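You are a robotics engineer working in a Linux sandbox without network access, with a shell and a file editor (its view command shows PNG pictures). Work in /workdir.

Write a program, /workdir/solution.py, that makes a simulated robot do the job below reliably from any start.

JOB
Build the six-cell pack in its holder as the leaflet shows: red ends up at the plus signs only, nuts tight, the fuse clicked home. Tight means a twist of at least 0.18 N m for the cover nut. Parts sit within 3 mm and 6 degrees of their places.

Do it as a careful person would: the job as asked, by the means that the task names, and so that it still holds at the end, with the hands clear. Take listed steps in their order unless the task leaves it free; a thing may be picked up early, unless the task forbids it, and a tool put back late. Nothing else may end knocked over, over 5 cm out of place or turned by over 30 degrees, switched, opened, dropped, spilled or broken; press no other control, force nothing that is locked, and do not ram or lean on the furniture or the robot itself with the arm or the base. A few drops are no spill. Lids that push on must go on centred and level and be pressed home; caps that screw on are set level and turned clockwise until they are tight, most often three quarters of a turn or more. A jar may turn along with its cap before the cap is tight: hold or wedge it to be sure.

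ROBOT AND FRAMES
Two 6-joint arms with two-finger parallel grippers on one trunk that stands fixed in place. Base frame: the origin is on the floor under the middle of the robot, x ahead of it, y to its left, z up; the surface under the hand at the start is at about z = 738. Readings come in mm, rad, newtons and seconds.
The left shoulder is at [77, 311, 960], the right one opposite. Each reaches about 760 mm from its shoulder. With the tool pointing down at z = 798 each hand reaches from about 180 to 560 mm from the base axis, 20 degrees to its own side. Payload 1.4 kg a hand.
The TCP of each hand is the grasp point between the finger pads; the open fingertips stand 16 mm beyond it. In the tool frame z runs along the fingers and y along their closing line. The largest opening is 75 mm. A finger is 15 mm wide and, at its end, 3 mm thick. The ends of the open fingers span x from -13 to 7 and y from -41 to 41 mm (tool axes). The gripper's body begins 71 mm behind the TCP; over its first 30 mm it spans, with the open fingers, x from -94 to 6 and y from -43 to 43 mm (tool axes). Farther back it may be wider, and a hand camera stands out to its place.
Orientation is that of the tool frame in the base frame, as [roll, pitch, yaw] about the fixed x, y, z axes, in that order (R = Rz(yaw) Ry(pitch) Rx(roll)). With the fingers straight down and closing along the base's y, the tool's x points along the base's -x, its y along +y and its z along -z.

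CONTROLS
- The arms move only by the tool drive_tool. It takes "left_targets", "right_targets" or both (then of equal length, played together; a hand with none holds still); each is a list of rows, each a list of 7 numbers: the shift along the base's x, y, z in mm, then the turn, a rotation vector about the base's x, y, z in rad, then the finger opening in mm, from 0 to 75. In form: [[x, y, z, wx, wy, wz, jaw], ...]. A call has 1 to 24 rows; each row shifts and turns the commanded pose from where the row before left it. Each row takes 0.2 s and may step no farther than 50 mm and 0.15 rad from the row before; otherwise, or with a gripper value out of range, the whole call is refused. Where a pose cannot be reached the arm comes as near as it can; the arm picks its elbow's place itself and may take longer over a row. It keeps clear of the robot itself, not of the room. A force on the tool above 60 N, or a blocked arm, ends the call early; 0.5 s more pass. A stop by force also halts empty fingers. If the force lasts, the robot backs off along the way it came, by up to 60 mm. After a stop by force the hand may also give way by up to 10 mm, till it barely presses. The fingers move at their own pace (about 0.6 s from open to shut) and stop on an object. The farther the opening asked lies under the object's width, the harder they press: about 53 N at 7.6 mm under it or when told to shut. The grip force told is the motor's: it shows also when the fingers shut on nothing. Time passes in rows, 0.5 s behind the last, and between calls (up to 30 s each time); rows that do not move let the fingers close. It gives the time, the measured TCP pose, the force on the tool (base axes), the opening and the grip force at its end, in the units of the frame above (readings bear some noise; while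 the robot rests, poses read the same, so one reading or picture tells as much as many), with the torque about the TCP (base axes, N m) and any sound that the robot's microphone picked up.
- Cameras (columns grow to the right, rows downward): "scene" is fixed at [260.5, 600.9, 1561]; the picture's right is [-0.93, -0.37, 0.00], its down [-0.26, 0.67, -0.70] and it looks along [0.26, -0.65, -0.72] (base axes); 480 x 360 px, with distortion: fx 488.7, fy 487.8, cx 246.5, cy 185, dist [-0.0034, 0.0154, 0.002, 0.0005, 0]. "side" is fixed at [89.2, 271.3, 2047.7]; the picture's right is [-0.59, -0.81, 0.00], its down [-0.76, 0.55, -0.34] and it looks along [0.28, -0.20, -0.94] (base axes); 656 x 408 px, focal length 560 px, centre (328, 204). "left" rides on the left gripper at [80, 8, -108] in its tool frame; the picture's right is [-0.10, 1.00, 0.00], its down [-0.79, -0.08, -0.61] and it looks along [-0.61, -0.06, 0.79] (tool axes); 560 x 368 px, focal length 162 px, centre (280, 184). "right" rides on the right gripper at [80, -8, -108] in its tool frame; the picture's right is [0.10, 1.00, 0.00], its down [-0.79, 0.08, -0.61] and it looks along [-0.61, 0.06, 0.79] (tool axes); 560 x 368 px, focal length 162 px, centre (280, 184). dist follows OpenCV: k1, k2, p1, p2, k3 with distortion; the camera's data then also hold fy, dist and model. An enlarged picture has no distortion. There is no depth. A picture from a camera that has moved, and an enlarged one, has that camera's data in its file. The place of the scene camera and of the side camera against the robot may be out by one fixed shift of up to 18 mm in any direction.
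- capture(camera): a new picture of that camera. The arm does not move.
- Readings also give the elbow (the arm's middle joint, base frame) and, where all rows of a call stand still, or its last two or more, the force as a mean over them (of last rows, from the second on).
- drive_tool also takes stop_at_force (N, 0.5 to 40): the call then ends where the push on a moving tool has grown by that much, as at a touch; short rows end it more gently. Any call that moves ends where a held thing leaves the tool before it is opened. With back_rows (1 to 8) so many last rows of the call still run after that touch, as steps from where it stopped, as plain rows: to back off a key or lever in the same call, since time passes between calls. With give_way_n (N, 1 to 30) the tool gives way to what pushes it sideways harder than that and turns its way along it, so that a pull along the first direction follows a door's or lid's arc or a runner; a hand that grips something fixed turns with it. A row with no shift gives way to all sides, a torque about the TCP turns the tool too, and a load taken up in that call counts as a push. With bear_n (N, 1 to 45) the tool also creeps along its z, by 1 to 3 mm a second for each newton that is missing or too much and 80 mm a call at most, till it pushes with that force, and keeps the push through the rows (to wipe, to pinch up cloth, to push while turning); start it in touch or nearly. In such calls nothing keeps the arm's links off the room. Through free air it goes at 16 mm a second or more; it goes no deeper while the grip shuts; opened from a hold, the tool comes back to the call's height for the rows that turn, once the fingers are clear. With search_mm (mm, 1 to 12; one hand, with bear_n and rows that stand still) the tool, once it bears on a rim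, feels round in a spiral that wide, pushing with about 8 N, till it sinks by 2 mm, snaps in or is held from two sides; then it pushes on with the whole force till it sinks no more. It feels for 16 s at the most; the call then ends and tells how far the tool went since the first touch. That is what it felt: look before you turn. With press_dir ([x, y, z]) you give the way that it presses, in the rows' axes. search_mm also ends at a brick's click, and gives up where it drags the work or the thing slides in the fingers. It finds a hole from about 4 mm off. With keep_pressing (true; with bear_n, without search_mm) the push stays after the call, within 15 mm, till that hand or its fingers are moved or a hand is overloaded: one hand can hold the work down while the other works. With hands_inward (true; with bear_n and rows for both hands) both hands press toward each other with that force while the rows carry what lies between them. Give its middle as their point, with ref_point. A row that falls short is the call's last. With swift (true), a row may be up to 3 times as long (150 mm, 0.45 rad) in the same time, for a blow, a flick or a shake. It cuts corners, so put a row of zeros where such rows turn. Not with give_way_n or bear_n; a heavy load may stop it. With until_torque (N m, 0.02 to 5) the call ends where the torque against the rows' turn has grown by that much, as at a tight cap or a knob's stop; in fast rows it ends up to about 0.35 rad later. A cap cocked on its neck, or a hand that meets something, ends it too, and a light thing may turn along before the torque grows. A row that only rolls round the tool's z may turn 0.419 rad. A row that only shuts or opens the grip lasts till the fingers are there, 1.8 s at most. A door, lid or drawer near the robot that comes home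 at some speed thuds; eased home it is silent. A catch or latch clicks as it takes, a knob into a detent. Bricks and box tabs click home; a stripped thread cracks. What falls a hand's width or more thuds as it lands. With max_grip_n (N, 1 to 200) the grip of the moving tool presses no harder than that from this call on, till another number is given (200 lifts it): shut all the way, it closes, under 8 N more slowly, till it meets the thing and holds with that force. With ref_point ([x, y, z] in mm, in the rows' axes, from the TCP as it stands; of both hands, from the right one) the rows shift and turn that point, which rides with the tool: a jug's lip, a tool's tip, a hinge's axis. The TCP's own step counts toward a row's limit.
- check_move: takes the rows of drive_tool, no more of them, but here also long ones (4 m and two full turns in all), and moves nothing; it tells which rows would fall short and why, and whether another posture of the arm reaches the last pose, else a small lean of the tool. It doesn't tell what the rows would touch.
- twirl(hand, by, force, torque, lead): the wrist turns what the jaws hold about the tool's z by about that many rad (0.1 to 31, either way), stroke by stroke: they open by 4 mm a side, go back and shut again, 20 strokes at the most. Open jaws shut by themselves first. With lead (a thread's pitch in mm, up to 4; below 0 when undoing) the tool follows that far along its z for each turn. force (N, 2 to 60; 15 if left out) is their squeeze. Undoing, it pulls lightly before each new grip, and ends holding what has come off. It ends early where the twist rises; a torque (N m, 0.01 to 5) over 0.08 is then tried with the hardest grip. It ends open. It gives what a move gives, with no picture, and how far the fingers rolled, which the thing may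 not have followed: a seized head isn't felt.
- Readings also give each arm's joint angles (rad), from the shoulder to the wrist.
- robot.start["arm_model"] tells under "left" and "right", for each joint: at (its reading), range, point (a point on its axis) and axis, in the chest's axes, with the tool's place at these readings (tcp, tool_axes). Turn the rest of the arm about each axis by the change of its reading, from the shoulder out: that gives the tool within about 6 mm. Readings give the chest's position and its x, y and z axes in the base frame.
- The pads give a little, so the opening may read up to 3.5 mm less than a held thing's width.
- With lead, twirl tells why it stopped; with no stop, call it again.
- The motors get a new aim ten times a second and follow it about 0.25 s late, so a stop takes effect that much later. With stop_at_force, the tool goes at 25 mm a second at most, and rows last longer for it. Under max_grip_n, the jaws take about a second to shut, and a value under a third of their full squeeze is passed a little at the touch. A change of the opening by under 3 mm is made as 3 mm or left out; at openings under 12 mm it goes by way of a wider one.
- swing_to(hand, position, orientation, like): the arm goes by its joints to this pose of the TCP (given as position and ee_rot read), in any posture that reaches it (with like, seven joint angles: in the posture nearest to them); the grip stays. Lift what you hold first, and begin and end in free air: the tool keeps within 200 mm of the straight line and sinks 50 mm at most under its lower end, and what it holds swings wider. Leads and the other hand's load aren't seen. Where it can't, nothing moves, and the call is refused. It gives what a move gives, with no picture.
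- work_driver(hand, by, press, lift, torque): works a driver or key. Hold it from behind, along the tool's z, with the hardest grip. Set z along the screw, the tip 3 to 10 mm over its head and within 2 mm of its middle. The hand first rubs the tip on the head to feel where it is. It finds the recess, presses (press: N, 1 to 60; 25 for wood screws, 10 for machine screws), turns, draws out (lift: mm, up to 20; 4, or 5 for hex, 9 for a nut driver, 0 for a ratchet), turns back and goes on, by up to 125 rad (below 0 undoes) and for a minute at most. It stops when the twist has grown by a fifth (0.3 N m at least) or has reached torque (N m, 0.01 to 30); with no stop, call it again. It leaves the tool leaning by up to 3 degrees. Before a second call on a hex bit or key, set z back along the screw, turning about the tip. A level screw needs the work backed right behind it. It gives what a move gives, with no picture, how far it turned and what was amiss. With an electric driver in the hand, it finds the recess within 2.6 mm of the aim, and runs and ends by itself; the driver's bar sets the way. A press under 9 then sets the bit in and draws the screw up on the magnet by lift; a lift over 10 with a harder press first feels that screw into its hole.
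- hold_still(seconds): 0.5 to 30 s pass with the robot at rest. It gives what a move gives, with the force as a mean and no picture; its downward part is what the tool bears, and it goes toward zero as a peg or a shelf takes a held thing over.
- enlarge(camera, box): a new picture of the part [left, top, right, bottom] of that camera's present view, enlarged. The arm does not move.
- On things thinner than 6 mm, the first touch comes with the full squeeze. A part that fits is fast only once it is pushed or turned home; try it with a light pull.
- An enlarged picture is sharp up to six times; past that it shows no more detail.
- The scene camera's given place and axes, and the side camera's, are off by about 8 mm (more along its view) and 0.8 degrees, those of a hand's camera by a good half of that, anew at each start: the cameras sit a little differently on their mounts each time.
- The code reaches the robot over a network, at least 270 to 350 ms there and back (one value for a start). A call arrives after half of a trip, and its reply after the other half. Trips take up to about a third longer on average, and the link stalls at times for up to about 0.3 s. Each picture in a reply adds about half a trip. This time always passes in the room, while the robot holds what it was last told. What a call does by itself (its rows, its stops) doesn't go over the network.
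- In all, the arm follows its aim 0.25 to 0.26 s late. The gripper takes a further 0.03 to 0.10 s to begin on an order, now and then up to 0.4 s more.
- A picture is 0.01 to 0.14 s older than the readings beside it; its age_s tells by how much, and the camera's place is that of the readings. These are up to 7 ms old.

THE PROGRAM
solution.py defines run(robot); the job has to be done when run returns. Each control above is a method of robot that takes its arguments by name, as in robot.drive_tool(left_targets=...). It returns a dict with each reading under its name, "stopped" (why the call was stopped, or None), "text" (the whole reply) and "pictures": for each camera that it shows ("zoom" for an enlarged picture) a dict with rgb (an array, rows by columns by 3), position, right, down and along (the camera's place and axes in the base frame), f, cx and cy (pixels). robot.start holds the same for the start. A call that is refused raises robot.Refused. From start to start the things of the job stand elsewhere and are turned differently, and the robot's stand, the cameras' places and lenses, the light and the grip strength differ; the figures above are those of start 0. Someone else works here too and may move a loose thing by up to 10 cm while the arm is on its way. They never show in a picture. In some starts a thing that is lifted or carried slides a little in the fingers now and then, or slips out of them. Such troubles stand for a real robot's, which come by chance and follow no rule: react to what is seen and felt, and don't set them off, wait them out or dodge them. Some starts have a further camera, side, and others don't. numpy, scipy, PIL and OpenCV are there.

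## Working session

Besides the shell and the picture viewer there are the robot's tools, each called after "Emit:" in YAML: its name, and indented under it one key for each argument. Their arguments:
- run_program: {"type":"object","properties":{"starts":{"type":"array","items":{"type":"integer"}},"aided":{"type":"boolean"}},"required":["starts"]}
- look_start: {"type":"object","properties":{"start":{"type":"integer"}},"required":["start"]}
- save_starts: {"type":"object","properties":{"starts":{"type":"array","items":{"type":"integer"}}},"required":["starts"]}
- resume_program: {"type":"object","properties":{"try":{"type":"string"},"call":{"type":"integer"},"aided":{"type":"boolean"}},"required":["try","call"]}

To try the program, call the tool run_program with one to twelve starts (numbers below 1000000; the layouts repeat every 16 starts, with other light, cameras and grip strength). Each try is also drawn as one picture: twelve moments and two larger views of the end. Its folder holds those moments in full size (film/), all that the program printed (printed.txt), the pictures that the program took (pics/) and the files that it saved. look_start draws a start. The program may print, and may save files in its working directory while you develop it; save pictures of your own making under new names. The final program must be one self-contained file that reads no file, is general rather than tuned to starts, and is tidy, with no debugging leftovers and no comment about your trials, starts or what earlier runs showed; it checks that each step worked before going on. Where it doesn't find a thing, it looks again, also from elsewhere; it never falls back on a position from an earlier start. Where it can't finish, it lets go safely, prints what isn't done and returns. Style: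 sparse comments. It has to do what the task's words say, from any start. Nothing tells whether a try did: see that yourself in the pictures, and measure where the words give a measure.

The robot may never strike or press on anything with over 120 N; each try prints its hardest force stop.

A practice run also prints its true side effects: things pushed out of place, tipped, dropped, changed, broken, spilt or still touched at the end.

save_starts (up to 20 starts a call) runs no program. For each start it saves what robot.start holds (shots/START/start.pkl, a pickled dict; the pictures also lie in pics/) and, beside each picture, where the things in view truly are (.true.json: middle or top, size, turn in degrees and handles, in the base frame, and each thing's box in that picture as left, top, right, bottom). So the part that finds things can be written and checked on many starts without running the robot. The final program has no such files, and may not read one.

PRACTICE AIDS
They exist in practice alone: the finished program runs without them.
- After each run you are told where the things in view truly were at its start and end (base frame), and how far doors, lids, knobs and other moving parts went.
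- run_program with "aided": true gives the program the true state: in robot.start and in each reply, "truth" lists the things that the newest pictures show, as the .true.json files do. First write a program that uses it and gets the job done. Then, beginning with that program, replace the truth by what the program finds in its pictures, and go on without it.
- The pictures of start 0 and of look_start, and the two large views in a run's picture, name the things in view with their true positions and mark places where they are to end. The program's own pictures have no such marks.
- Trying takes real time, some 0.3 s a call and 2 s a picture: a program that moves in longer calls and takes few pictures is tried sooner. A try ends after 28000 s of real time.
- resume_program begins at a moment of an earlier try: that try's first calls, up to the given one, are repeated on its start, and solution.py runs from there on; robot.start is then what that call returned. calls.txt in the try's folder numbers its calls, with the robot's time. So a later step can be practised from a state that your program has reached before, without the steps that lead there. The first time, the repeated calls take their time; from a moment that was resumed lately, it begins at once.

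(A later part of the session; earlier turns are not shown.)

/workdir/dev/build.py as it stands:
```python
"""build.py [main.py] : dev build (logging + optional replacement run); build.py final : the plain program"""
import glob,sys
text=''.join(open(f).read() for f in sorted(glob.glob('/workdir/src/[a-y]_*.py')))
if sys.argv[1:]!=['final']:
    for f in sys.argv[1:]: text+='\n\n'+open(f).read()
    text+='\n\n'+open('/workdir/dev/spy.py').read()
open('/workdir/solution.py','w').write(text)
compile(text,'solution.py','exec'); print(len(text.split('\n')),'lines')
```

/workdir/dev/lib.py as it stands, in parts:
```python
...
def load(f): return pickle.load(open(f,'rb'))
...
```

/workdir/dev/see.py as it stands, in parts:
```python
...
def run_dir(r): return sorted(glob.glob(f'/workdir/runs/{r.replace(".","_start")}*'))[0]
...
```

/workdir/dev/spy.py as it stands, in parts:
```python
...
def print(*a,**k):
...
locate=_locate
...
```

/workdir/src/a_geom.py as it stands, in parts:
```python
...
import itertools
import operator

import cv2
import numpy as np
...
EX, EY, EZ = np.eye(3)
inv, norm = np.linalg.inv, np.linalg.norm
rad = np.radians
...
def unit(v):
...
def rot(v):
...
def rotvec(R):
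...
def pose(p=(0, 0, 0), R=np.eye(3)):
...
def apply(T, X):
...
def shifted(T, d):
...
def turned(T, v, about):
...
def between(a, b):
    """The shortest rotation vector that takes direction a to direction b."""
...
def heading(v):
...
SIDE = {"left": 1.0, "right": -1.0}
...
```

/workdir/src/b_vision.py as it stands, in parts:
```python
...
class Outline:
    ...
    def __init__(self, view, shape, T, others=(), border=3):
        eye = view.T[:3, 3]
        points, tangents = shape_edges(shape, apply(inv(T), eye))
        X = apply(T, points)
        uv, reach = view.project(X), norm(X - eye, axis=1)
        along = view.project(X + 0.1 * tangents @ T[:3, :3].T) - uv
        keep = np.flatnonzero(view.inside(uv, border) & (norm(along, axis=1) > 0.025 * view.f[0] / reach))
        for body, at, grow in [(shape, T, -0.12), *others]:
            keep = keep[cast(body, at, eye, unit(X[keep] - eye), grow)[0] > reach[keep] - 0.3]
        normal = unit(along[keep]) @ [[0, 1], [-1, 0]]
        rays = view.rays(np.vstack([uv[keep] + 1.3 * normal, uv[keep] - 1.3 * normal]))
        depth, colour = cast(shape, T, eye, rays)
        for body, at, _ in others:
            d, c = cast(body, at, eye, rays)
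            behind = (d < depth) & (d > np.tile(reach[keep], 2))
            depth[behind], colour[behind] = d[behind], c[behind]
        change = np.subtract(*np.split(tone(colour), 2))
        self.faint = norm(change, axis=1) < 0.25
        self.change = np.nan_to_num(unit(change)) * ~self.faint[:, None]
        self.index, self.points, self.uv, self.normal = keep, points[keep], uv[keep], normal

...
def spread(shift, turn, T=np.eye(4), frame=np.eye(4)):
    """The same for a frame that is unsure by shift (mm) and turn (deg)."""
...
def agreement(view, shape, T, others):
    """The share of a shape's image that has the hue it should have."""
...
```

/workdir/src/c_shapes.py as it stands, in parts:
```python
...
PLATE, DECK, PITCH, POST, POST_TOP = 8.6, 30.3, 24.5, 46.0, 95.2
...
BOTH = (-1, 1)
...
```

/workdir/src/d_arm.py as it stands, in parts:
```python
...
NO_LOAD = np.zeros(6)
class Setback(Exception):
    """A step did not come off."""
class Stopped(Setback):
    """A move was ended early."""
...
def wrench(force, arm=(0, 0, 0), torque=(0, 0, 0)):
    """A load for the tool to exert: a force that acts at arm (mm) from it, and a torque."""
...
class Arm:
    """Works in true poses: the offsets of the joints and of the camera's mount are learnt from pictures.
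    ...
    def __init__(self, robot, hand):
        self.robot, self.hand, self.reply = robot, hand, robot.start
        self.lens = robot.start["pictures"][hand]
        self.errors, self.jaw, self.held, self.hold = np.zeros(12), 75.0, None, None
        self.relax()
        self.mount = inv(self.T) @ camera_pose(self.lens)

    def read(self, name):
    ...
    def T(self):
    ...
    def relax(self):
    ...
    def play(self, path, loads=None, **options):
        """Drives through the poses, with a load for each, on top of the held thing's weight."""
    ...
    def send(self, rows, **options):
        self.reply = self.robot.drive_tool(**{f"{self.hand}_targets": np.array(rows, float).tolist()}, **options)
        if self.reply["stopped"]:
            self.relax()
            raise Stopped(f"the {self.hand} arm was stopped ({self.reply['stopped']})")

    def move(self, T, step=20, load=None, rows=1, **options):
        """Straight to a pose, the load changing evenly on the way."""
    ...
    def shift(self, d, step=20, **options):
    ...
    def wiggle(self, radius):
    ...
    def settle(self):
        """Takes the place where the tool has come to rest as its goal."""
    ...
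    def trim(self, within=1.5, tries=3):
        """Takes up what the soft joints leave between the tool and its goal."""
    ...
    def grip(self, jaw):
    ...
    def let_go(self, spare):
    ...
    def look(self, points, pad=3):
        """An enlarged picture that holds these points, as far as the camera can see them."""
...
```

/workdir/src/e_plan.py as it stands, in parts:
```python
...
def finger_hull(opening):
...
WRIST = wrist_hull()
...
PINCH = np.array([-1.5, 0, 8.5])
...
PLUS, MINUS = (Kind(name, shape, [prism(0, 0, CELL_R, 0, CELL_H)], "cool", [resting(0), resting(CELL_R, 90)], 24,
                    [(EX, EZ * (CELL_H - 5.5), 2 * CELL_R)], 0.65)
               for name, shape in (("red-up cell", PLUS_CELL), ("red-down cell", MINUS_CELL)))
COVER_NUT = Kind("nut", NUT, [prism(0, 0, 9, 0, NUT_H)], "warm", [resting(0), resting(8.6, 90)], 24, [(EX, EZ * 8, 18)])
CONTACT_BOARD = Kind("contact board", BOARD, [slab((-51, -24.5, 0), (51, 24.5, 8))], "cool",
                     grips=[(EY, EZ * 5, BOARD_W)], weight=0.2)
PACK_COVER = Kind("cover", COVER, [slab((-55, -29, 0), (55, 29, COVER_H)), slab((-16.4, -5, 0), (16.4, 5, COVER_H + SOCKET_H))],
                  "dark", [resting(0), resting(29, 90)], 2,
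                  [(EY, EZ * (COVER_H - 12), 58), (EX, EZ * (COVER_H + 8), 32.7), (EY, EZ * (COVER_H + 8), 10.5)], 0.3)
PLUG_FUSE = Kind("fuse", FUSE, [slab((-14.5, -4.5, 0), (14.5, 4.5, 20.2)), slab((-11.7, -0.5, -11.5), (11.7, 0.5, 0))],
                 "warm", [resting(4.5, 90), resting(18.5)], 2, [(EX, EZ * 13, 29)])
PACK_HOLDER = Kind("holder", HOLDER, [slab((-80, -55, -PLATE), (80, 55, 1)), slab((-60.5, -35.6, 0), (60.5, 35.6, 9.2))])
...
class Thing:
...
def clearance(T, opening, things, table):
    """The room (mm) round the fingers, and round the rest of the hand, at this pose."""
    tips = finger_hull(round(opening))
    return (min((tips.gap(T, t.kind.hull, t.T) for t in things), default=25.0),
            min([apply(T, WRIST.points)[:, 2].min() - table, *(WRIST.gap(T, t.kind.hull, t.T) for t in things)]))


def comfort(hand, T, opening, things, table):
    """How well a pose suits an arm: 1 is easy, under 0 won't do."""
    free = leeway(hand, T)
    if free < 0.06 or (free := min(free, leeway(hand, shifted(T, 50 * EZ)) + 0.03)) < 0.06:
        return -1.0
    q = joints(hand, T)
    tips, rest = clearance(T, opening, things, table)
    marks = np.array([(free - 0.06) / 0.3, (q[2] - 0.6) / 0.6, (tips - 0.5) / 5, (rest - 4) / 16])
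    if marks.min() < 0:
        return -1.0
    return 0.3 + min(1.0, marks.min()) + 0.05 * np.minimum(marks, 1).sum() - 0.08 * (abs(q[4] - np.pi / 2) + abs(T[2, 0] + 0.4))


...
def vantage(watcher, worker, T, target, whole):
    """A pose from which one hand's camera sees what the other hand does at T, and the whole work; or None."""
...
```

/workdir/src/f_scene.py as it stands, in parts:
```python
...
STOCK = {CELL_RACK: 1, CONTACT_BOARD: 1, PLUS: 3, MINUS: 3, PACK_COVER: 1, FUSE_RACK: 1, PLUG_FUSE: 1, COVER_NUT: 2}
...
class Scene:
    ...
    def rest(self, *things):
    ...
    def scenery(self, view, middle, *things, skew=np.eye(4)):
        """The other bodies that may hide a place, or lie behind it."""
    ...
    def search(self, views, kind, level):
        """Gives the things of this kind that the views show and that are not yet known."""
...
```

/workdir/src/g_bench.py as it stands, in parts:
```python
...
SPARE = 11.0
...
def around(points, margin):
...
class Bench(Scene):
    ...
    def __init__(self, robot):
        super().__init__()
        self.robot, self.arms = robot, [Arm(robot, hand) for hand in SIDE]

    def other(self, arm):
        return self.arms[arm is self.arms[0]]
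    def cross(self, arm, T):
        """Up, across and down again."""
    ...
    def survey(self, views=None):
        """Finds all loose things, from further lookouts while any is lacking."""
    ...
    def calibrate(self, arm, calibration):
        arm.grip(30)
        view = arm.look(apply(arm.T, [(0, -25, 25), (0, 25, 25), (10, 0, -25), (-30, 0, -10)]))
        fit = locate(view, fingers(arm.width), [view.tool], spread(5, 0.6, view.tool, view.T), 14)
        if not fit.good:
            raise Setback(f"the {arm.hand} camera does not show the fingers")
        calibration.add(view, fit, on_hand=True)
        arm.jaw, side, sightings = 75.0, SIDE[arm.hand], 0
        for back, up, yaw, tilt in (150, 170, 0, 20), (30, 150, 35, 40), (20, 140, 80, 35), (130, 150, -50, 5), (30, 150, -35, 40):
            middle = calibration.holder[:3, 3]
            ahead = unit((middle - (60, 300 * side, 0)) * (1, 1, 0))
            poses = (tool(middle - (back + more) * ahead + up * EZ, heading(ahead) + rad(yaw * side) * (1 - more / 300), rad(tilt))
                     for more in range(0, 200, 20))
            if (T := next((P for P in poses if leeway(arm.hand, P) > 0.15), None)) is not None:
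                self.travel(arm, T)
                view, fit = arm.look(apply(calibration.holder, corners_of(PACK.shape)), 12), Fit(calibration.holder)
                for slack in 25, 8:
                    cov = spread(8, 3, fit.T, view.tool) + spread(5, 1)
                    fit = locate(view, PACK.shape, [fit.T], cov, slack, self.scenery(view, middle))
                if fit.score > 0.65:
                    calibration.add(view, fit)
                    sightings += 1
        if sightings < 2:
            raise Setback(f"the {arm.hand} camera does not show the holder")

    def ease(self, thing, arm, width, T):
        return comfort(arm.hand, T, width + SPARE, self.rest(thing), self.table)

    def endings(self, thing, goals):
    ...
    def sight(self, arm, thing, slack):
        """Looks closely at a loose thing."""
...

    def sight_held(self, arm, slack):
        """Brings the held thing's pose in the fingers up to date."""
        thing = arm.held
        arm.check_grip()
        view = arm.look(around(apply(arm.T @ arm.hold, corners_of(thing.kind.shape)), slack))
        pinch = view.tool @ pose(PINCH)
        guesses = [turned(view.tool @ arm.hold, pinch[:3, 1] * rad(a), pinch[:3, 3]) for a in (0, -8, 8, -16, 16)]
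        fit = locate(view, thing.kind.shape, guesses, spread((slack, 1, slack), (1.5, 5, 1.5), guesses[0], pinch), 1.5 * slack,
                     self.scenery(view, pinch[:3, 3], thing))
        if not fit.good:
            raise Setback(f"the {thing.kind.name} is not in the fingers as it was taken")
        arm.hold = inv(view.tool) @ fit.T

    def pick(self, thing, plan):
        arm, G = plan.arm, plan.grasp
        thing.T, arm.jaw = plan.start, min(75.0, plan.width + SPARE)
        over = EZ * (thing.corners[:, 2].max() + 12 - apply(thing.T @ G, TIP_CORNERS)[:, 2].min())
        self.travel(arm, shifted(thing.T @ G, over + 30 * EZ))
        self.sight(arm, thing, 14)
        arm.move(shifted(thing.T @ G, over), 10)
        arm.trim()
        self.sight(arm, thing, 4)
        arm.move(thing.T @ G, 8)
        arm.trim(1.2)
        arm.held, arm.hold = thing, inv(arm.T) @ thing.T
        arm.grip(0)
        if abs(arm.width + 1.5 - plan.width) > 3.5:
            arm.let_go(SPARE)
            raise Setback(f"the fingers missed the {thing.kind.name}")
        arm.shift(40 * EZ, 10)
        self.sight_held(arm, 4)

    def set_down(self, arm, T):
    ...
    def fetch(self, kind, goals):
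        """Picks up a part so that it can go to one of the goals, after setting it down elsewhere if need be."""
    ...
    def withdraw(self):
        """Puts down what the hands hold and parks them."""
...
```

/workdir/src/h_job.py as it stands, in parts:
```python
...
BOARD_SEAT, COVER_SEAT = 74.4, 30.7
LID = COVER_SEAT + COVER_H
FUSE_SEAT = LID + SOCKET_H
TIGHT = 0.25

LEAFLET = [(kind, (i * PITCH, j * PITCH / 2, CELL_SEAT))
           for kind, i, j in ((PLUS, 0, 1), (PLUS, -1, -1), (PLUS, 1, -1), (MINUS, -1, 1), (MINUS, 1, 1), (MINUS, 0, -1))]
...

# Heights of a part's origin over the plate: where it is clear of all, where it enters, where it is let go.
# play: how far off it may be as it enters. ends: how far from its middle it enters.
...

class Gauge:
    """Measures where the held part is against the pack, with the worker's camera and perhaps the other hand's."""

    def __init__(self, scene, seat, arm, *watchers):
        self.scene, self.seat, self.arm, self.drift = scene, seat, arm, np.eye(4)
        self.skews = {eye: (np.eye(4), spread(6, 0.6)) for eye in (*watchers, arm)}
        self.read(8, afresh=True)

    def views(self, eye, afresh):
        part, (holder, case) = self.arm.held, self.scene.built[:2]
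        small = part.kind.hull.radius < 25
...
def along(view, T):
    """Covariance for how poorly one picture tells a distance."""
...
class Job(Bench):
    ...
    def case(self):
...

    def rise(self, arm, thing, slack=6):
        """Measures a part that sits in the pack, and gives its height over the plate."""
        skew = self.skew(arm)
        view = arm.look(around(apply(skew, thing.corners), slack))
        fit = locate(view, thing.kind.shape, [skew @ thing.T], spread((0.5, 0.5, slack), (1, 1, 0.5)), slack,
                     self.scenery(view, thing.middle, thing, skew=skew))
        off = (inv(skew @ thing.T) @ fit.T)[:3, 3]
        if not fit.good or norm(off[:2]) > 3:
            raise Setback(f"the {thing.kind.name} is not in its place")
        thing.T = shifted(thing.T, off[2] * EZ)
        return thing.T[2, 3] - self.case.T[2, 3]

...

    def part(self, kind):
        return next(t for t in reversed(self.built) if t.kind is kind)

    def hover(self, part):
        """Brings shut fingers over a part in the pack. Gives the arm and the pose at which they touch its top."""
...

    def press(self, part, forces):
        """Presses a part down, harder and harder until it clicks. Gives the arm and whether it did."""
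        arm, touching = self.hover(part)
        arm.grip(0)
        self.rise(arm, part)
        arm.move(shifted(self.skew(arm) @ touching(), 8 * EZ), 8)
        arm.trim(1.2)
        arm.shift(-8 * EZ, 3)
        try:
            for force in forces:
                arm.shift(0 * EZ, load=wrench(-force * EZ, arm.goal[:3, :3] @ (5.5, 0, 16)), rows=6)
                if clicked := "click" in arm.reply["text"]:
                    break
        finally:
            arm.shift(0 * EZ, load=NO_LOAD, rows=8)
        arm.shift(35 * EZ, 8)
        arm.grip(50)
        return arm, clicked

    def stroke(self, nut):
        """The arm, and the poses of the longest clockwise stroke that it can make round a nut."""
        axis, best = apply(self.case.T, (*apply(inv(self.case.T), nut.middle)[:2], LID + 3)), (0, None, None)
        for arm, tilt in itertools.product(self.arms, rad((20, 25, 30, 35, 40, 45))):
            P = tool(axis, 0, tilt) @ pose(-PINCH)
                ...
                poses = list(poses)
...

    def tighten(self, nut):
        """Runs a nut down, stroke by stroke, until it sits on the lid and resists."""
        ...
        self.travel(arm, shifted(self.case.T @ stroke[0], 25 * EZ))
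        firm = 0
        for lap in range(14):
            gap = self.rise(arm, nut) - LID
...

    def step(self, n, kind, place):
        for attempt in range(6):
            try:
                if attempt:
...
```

View /workdir/out/a.png

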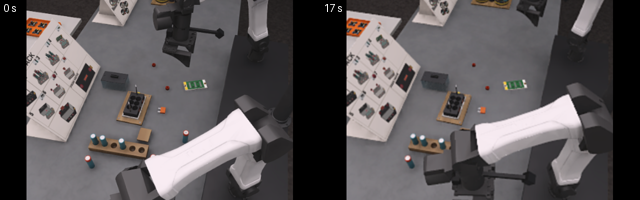

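```bash
cd /workdir; cat > dev/ed.py <<'E'
def ed(name,*pairs):
    import glob
    f=glob.glob(f'/workdir/src/{name}_*.py')[0] if len(name)==1 else '/workdir/'+name; s=open(f).read()
    for a,b in zip(pairs[::2],pairs[1::2]):
        if isinstance(a,tuple):
            i=s.index(a[0]); j=s.index(a[1],i+1) if a[1] else len(s); s=s[:i]+b+s[j:]
        else:
            assert s.count(a)==1,(s.count(a),a); s=s.replace(a,b)
    open(f,'w').write(s)
E
cd dev; python - <<'E'
from ed import ed
ed('b','''        normal = unit(along[keep]) @''','''        cells = (uv[keep] * np.median(reach) / (1.2 * view.f)).round() @ (1, 1e4)
        keep = keep[np.sort(np.unique(cells, return_index=True)[1])]
        normal = unit(along[keep]) @''')
ed('d','''        if self.reply["stopped"]:
            self.relax()
            raise Stopped(f"the {self.hand} arm was stopped ({self.reply['stopped']})")''','''        if self.reply["stopped"] or "out of reach" in self.reply["text"]:
            self.relax()
            raise Stopped(self.reply["stopped"] or f"the {self.hand} arm fell short")''')
ed('e','''    tips = finger_hull(round(opening))
''','''    tips, (x, _, z) = finger_hull(round(opening)), apply(T, WRIST.points).T
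    stand = np.maximum(x - 154, np.minimum(x - 106, z - 916))
''','''min([apply(T, WRIST.points)[:, 2].min() - table, *''','''min([z.min() - table, stand.min(), *''',
'(tips - 0.5) / 5','(tips - 0.5) / 7',
'''2, [(EX, EZ * 13, 29)])''','''2,
                 [(EX, EZ * 13, 29), (EX, EZ * 6, 29), *((EZ, np.array([7 * s, 0, 4.35]), 31.7) for s in BOTH)])''')
ed('g','''[Arm(robot, hand) for hand in SIDE]
''','''[Arm(robot, hand) for hand in SIDE]
        self.tried = []
''','''        return comfort(arm.hand, T, width + SPARE, self.rest(thing), self.table)
''','''        """A grasp counts for less each time that one like it has been tried."""
        tries = sum(a is arm and norm((P - T) * (60, 60, 60, 1)) < 25 for a, P in self.tried)
        return comfort(arm.hand, T, width + 7, self.rest(thing), self.table) * 0.7**tries
''',
('''        pinch = view.tool @ pose(PINCH)''','''        if not fit.good:'''),'''        pinch, T = view.tool @ pose(PINCH), view.tool @ arm.hold
        others, guesses = self.scenery(view, pinch[:3, 3], thing), [turned(T, pinch[:3, 1] * rad(a), pinch[:3, 3]) for a in range(-24, 25, 8)]
        fit = locate(view, thing.kind.shape, [T], spread(2, 2, T, pinch), 4, others, 2)
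        slid = locate(view, thing.kind.shape, guesses, spread((slack, 1, slack), (1.5, 5, 1.5), T, pinch), slack, others, 4)
        if slid.score > fit.score + 0.08 and slid.count > fit.count:
            fit = slid
''',
'''    def sight_held(self, arm, slack):''','''    def sight_held(self, arm, slack=9):''',
'''        thing.T, arm.jaw = plan.start, min(75.0, plan.width + SPARE)
''','''        room, _ = clearance(plan.start @ G, plan.width + 7, self.rest(thing), self.table)
        thing.T, arm.jaw = plan.start, plan.width + min(SPARE, room + 4)
''','''        arm.move(shifted(thing.T @ G, over), 10)
''','''        self.tried.append((arm, thing.T @ G))
        arm.move(shifted(thing.T @ G, over), 10)
''','''        arm.shift(40 * EZ, 10)
        self.sight_held(arm, 4)''','''        arm.shift(40 * EZ, 10)
        self.sight_held(arm)''','''            self.sight_held(arm, 4)
''','''            self.sight_held(arm)
''')
ed('h','TIGHT = 0.25\n','',('# Heights of a part','\n\nclass Gauge'),'''# Heights of a part's origin over the plate: where it is clear of all, where it enters, where it may be let go
# if it sticks, where it is let go. play: how far off it may be as it enters. ends: how far from its middle it
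# enters. push: the most that it is urged with (N).
Way = collections.namedtuple("Way", "clear mouth enough stop play ends push")
WAYS = {PLUS: Way(90, DECK, 23, 18, 2.5, 0, 1.2), MINUS: Way(90, DECK, 23, 18, 2.5, 0, 1.2),
        CONTACT_BOARD: Way(112, POST_TOP, BOARD_SEAT + 3, BOARD_SEAT, 1, POST, 1.2),
        PACK_COVER: Way(114, POST_TOP - 52, COVER_SEAT + 3, COVER_SEAT, 1, POST, 1.2),
        COVER_NUT: Way(110, POST_TOP, 93, 90, 1.5, 0, 1.2),
        PLUG_FUSE: Way(124, FUSE_SEAT + 11.5, FUSE_SEAT + 8, FUSE_SEAT + 4.5, 1, 10, 3.6)}
''',
('    def rise(self','    def part(self'),'''    def rise(self, arm, thing, seat):
        """Measures a part that sits in the pack, and gives its height over its seat."""
        skew, kind = self.skew(arm), thing.kind
        home, most = shifted(thing.T, EZ * (seat + self.case.T[2, 3] - thing.T[2, 3])), WAYS[kind].enough - seat
        guesses = [skew @ shifted(home, EZ * h) for h in np.arange(0, most + 2, 4)]
        view = arm.look(np.vstack([around(Thing(kind, T).corners, 3) for T in guesses]))
        lean, others = 3 if kind in (PLUS, MINUS, PLUG_FUSE) else 1, self.scenery(view, thing.middle, thing, skew=skew)
        fit = locate(view, kind.shape, guesses, spread((0.5, 0.5, 4), (lean, lean, 0.5)), 5, others, 6)
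        off = (inv(skew @ home) @ fit.T)[:3, 3]
        if not fit.good or norm(off[:2]) > 3 or not -2.5 < off[2] < most + 3 or agreement(view, kind.shape, fit.T, others) < 0.5:
            raise Setback(f"the {kind.name} is not in its place")
        thing.T = shifted(home, off[2] * EZ) if kind in (COVER_NUT, PACK_COVER) else inv(skew) @ fit.T
        return off[2]

    def feed(self, gauge, way, aside):
        """Lowers the held part into its place in small steps, by sight. False if it sticks."""
        arm, part, stalls, last = gauge.arm, gauge.arm.held, 0, np.inf
        for _ in range(24):
            height = gauge.pose[2, 3] + way.ends * abs(gauge.pose[2, 0])
            over, off = height - way.mouth, norm((gauge.pose - gauge.seat)[:2, 3] - aside)
            drop = np.clip(0.6 * over + 0.5, 0.5, 20) * (off < 6)
            if over < -2.5 or over < 2.5 * way.play and off < way.play - 1:
                drop = min(height - way.stop, 16)
            if over < 1 and height > last - 0.4:
                stalls, drop = stalls + 1, 0.5
            elif over < -2.5:
                stalls = min(stalls, 1)
            last = height
            if height < way.stop + 2 or stalls > (3 if height < way.enough else 5) or arm.T[2, 3] - arm.goal[2, 3] > 14:
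                break
            if stalls > 3:
                arm.wiggle(1.5 * stalls - 3.5)
            else:
                want = self.case.T @ pose((*(gauge.seat[:2, 3] + aside), gauge.pose[2, 3] - drop), gauge.seat[:3, :3])
                if part.kind.round:
                    want = pose(want[:3, 3], rot(between(part.T[:3, 2], EZ)) @ part.T[:3, :3])
                arm.move(want @ inv(part.T) @ arm.goal, 4, wrench(-EZ * way.push * stalls / 3, part.T[:3, 3] - arm.T[:3, 3]))
            gauge.read()
        return height < way.enough and off < 3.5

    def watchers(self, arm, x):
        """Brings the other hand's camera up, if there is a place for it."""
        other = self.other(arm)
        P = vantage(other, arm, arm.goal, apply(self.case.T, (x, 0, 92)),
                    np.vstack([self.built[0].corners, apply(arm.goal @ arm.hold, arm.held.kind.hull.points[::20])]))
        if P is None:
            return []
        other.jaw = 75.0
        self.cross(other, P)
        return [other]

    def insert(self, kind, x, y):
        """Fetches a part, feeds it into its place and lets go. Gives the arm, which is left over the part."""
        way, watchers = WAYS[kind], []
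        plan = self.fetch(kind, [self.case.T @ pose((x, y, way.stop)) @ S for S in kind.turns])
        arm, part, seat = plan.arm, plan.arm.held, inv(self.case.T) @ plan.goal
        self.travel(arm, shifted(plan.goal, EZ * (way.clear - way.stop)) @ inv(arm.hold))
        for again, aside in enumerate(np.array([(0, 0), (0, 0), (0.7, 0.7), (-0.7, -0.7), (0.7, -0.7), (-0.7, 0.7)])):
            if not watchers and (again or way.play < 2):
                watchers = self.watchers(arm, x)
            arm.settle()
            self.sight_held(arm)
            gauge = Gauge(self, seat, arm, *watchers)
            if kind is PLUG_FUSE:
                aside = aside + (inv(self.case.T) @ self.part(PACK_COVER).T)[:2, 3]
            if self.feed(gauge, way, aside):
                break
            arm.shift(EZ * (arm.T[2, 3] - arm.goal[2, 3] + 8 + max(0, way.mouth - gauge.pose[2, 3])), 4, load=NO_LOAD)
        else:
            raise Setback(f"the {kind.name} does not go in")
        arm.shift(0 * EZ, load=NO_LOAD)
        arm.let_go(SPARE - 2)
        part.T = self.case.T @ seat
        self.loose.remove(part)
        self.built.append(part)
        return arm

''',
('    def press(self','    def stroke(self'),'''    def press(self, part, seat):
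        """Presses a part down, harder and harder until it snaps in. Gives the arm."""
        arm, touching = self.hover(part)
        travel = self.rise(arm, part, seat)
        arm.jaw = 0.0
        arm.move(shifted(self.skew(arm) @ touching(), 8 * EZ), 5)
        arm.trim(1.2)
        arm.shift(-8 * EZ, 3)
        for force in 2, 5, 8, 11, 14, 17, 20, 24, 28:
            arm.shift(0 * EZ, load=wrench(-force * EZ, arm.goal[:3, :3] @ (5.5, 0, 16)), rows=5)
            if arm.snapped or norm((arm.goal - arm.T)[:3, 3]) > travel + 5 + 0.35 * force:
                break
        arm.shift(0 * EZ, load=NO_LOAD, rows=8)
        arm.shift(35 * EZ, 8)
        arm.grip(50)
        return arm

''',
('        firm = 0\n','    def step(self'),'''        firm, idle = 0, 0
        for _ in range(18):
            gap = self.rise(arm, nut, LID)
            if firm > 1 and gap < 1.5:
                return arm.shift(45 * EZ, 10)
            path = list(self.skew(arm) @ self.case.T @ stroke)
            arm.move(path[0], 5)
            arm.trim(1.2)
            idle += gap < 1
            for _ in range(int(np.clip(gap / lead, 1, 5))):
                arm.grip(0)
                try:
                    arm.play(path[1:], [wrench(-1.5 * (gap > 4.5) * EZ)] * len(path), until_torque=0.3 if idle < 7 else 0.21)
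                    firm = 0
                except Stopped as stop:
                    firm += "torque" in str(stop)
                arm.grip(18 + SPARE)
                done = min(range(len(path)), key=lambda i: norm(rotvec(inv(path[i]) @ arm.T)))
                arm.play(path[done::-1], [NO_LOAD] * len(path))
                if firm > 1:
                    break
        raise Setback("the nut does not come tight")

    def finish(self, arm, part, seat):
        """Sees a part home."""
        if part.kind is COVER_NUT:
            return self.tighten(part)
        for last in False, False, True:
            heard = part.kind is not PLUG_FUSE or last or any(a.snapped for a in self.arms)
            if self.rise(arm, part, seat) < 1.5 and heard:
                return
            if not last:
                arm = self.press(part, seat)
        raise Setback(f"the {part.kind.name} does not go home")

    def recover(self, n, kind, place):
        """Empties the hands and looks at everything anew. The part in hand may have dropped into its place."""
        self.withdraw()
        self.built[n:] = [Thing(kind, self.case.T @ pose(place))]
        try:
            self.rise(self.hover(self.built[n])[0], self.built[n], place[2])
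        except Setback:
            self.built.pop()
        self.survey()
        if sum(t.kind is kind for t in self.rest()) > STOCK[kind]:
            del self.built[n:]

''','''        for attempt in range(6):
''','''        self.tried = []
        for arm in self.arms:
            arm.snapped = False
        for attempt in range(6):
''')
ed('d','''        self.relax()
        self.mount''','''        self.snapped = False
        self.relax()
        self.mount''','''        if self.reply["stopped"] or''','''        self.snapped |= bool(re.search("heard:.*(snap|click)", self.reply["text"]))
        if self.reply["stopped"] or''')
ed('a','import operator\n','import operator\nimport re\n')
E
cd ..; python dev/build.py; cd dev; python det.py 026.2 026.3 026.5 026.10 2>&1 | tail -8 | cut -c1-250
```

```text
1682 lines
026.2 10s 3 lack {} c c74 rd l60 rd l63 rd l67 cabd68 rue77 rue62 cr95 f c81 f78 n88 n90 rue72 | rej [('cell b', 0.49)]
     red-up cell [371.3 254.2   8.4] [  90.3    0.  -112.7]
026.3 10s 3 lack {} c c75 rd l70 rd l74 rd l80 cabd77 rue84 rue88 rue79 cr90 f c73 f91 n85 n89 | rej [('cell b', 0.49), ('red-up', 0.6), ('cover', 0.43)]
     fuse [523.9 204.8   4.5] [ 84.1  14.1 -31.2]
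026.5 12s 3 lack {} c c78 rd l68 rd l72 rd l77 cabd86 rue93 rue83 rue88 cr86 f c73 f98 n91 n94 | rej [('red-up', 0.51), ('cover', 0.45)]
026.10 9s 3 lack {} c c78 rd l75 rd l77 rd l80 cabd77 rue88 rue78 rue81 cr88 f c87 f76 n93 n88 | rej [('cell b', 0.51)]
     fuse [436.1  75.2   5. ] [ 79.3  15.  142.6]
```

```bash
cd /workdir/dev; cat > plan.py <<'E'
"""plan.py RUN.START step... : dry run of the planner on a saved state"""
from see import *
KINDS={k.name:k for k in list(globals().values()) if isinstance(k,Kind)}
def showtool(T): return f"{np.round(T[:3,3]).astype(int)} y{np.degrees(heading(np.cross(T[:3,1],EZ))):.0f} t{np.degrees(np.arctan2(-T[2,0],-T[2,2])):.0f}"
def sp(p): return p and f"{p.arm.hand} {p.ease:.2f} w{p.width} {showtool(p.start@p.grasp)} -> {showtool(p.goal@p.grasp)}"
def state(r,n):
    d=load(f'{run_dir(r)}/state{n}.pkl')
    class R: start=load('/workdir/shots/0/start.pkl')
    j=Job(R); j.table=d['table']; j.built,j.loose=([Thing(KINDS[k],T) for k,T in d[key]] for key in('built','loose'))
    for a,x in zip(j.arms,d['arms']): a.__dict__.update(x)
    return j
def dry(j,n,quiet=False):
    kind,(x,y,z)=LEAFLET[n]; got=[]
    def pick(t,p): got.append(t); quiet or print('  ',n,t.kind.name,sp(p)); p.arm.held=t
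    def down(a,T): a.held.T=T
    j.pick,j.set_down=pick,down
    p=j.fetch(kind,[j.case.T@pose((x,y,WAYS[kind].stop))@S for S in kind.turns]); t=got[-1]; j.loose.remove(t); j.built.append(t); t.T=j.case.T@pose((x,y,z)); return p,len(got)
if __name__=='__main__':
    for n in map(int,sys.argv[2:]): t=time.time(); dry(state(sys.argv[1],n),n); print(f'{time.time()-t:.1f}s')
E
python plan.py 028.3 10; python plan.py 028.2 2; cat > /tmp/t.py <<'E'
import sys; sys.path.insert(0,'/workdir/dev')
from plan import *
j=state('028.0',6); b=[t for t in j.loose if t.kind is CONTACT_BOARD][0]; b.T[:2,3]=(210,-65); dry(j,6)
E
python /tmp/t.py 2>&1 | tail -3
```

```text
   10 fuse left 0.92 w31.7 [519 198 748] y-26 t31 -> [386 117 748] y-30 t45
   10 fuse left 1.97 w29 [384 109 750] y-120 t-10 -> [519  70 855] y-0 t80
4.3s
   2 red-up cell left 0.56 w21.0 [296 273 754] y-20 t15 -> [481  -4 832] y-141 t-75
1.7s
   6 contact board right 0.80 w49.0 [213 -65 757] y0 t-30 -> [528 -74 842] y-96 t-30
```

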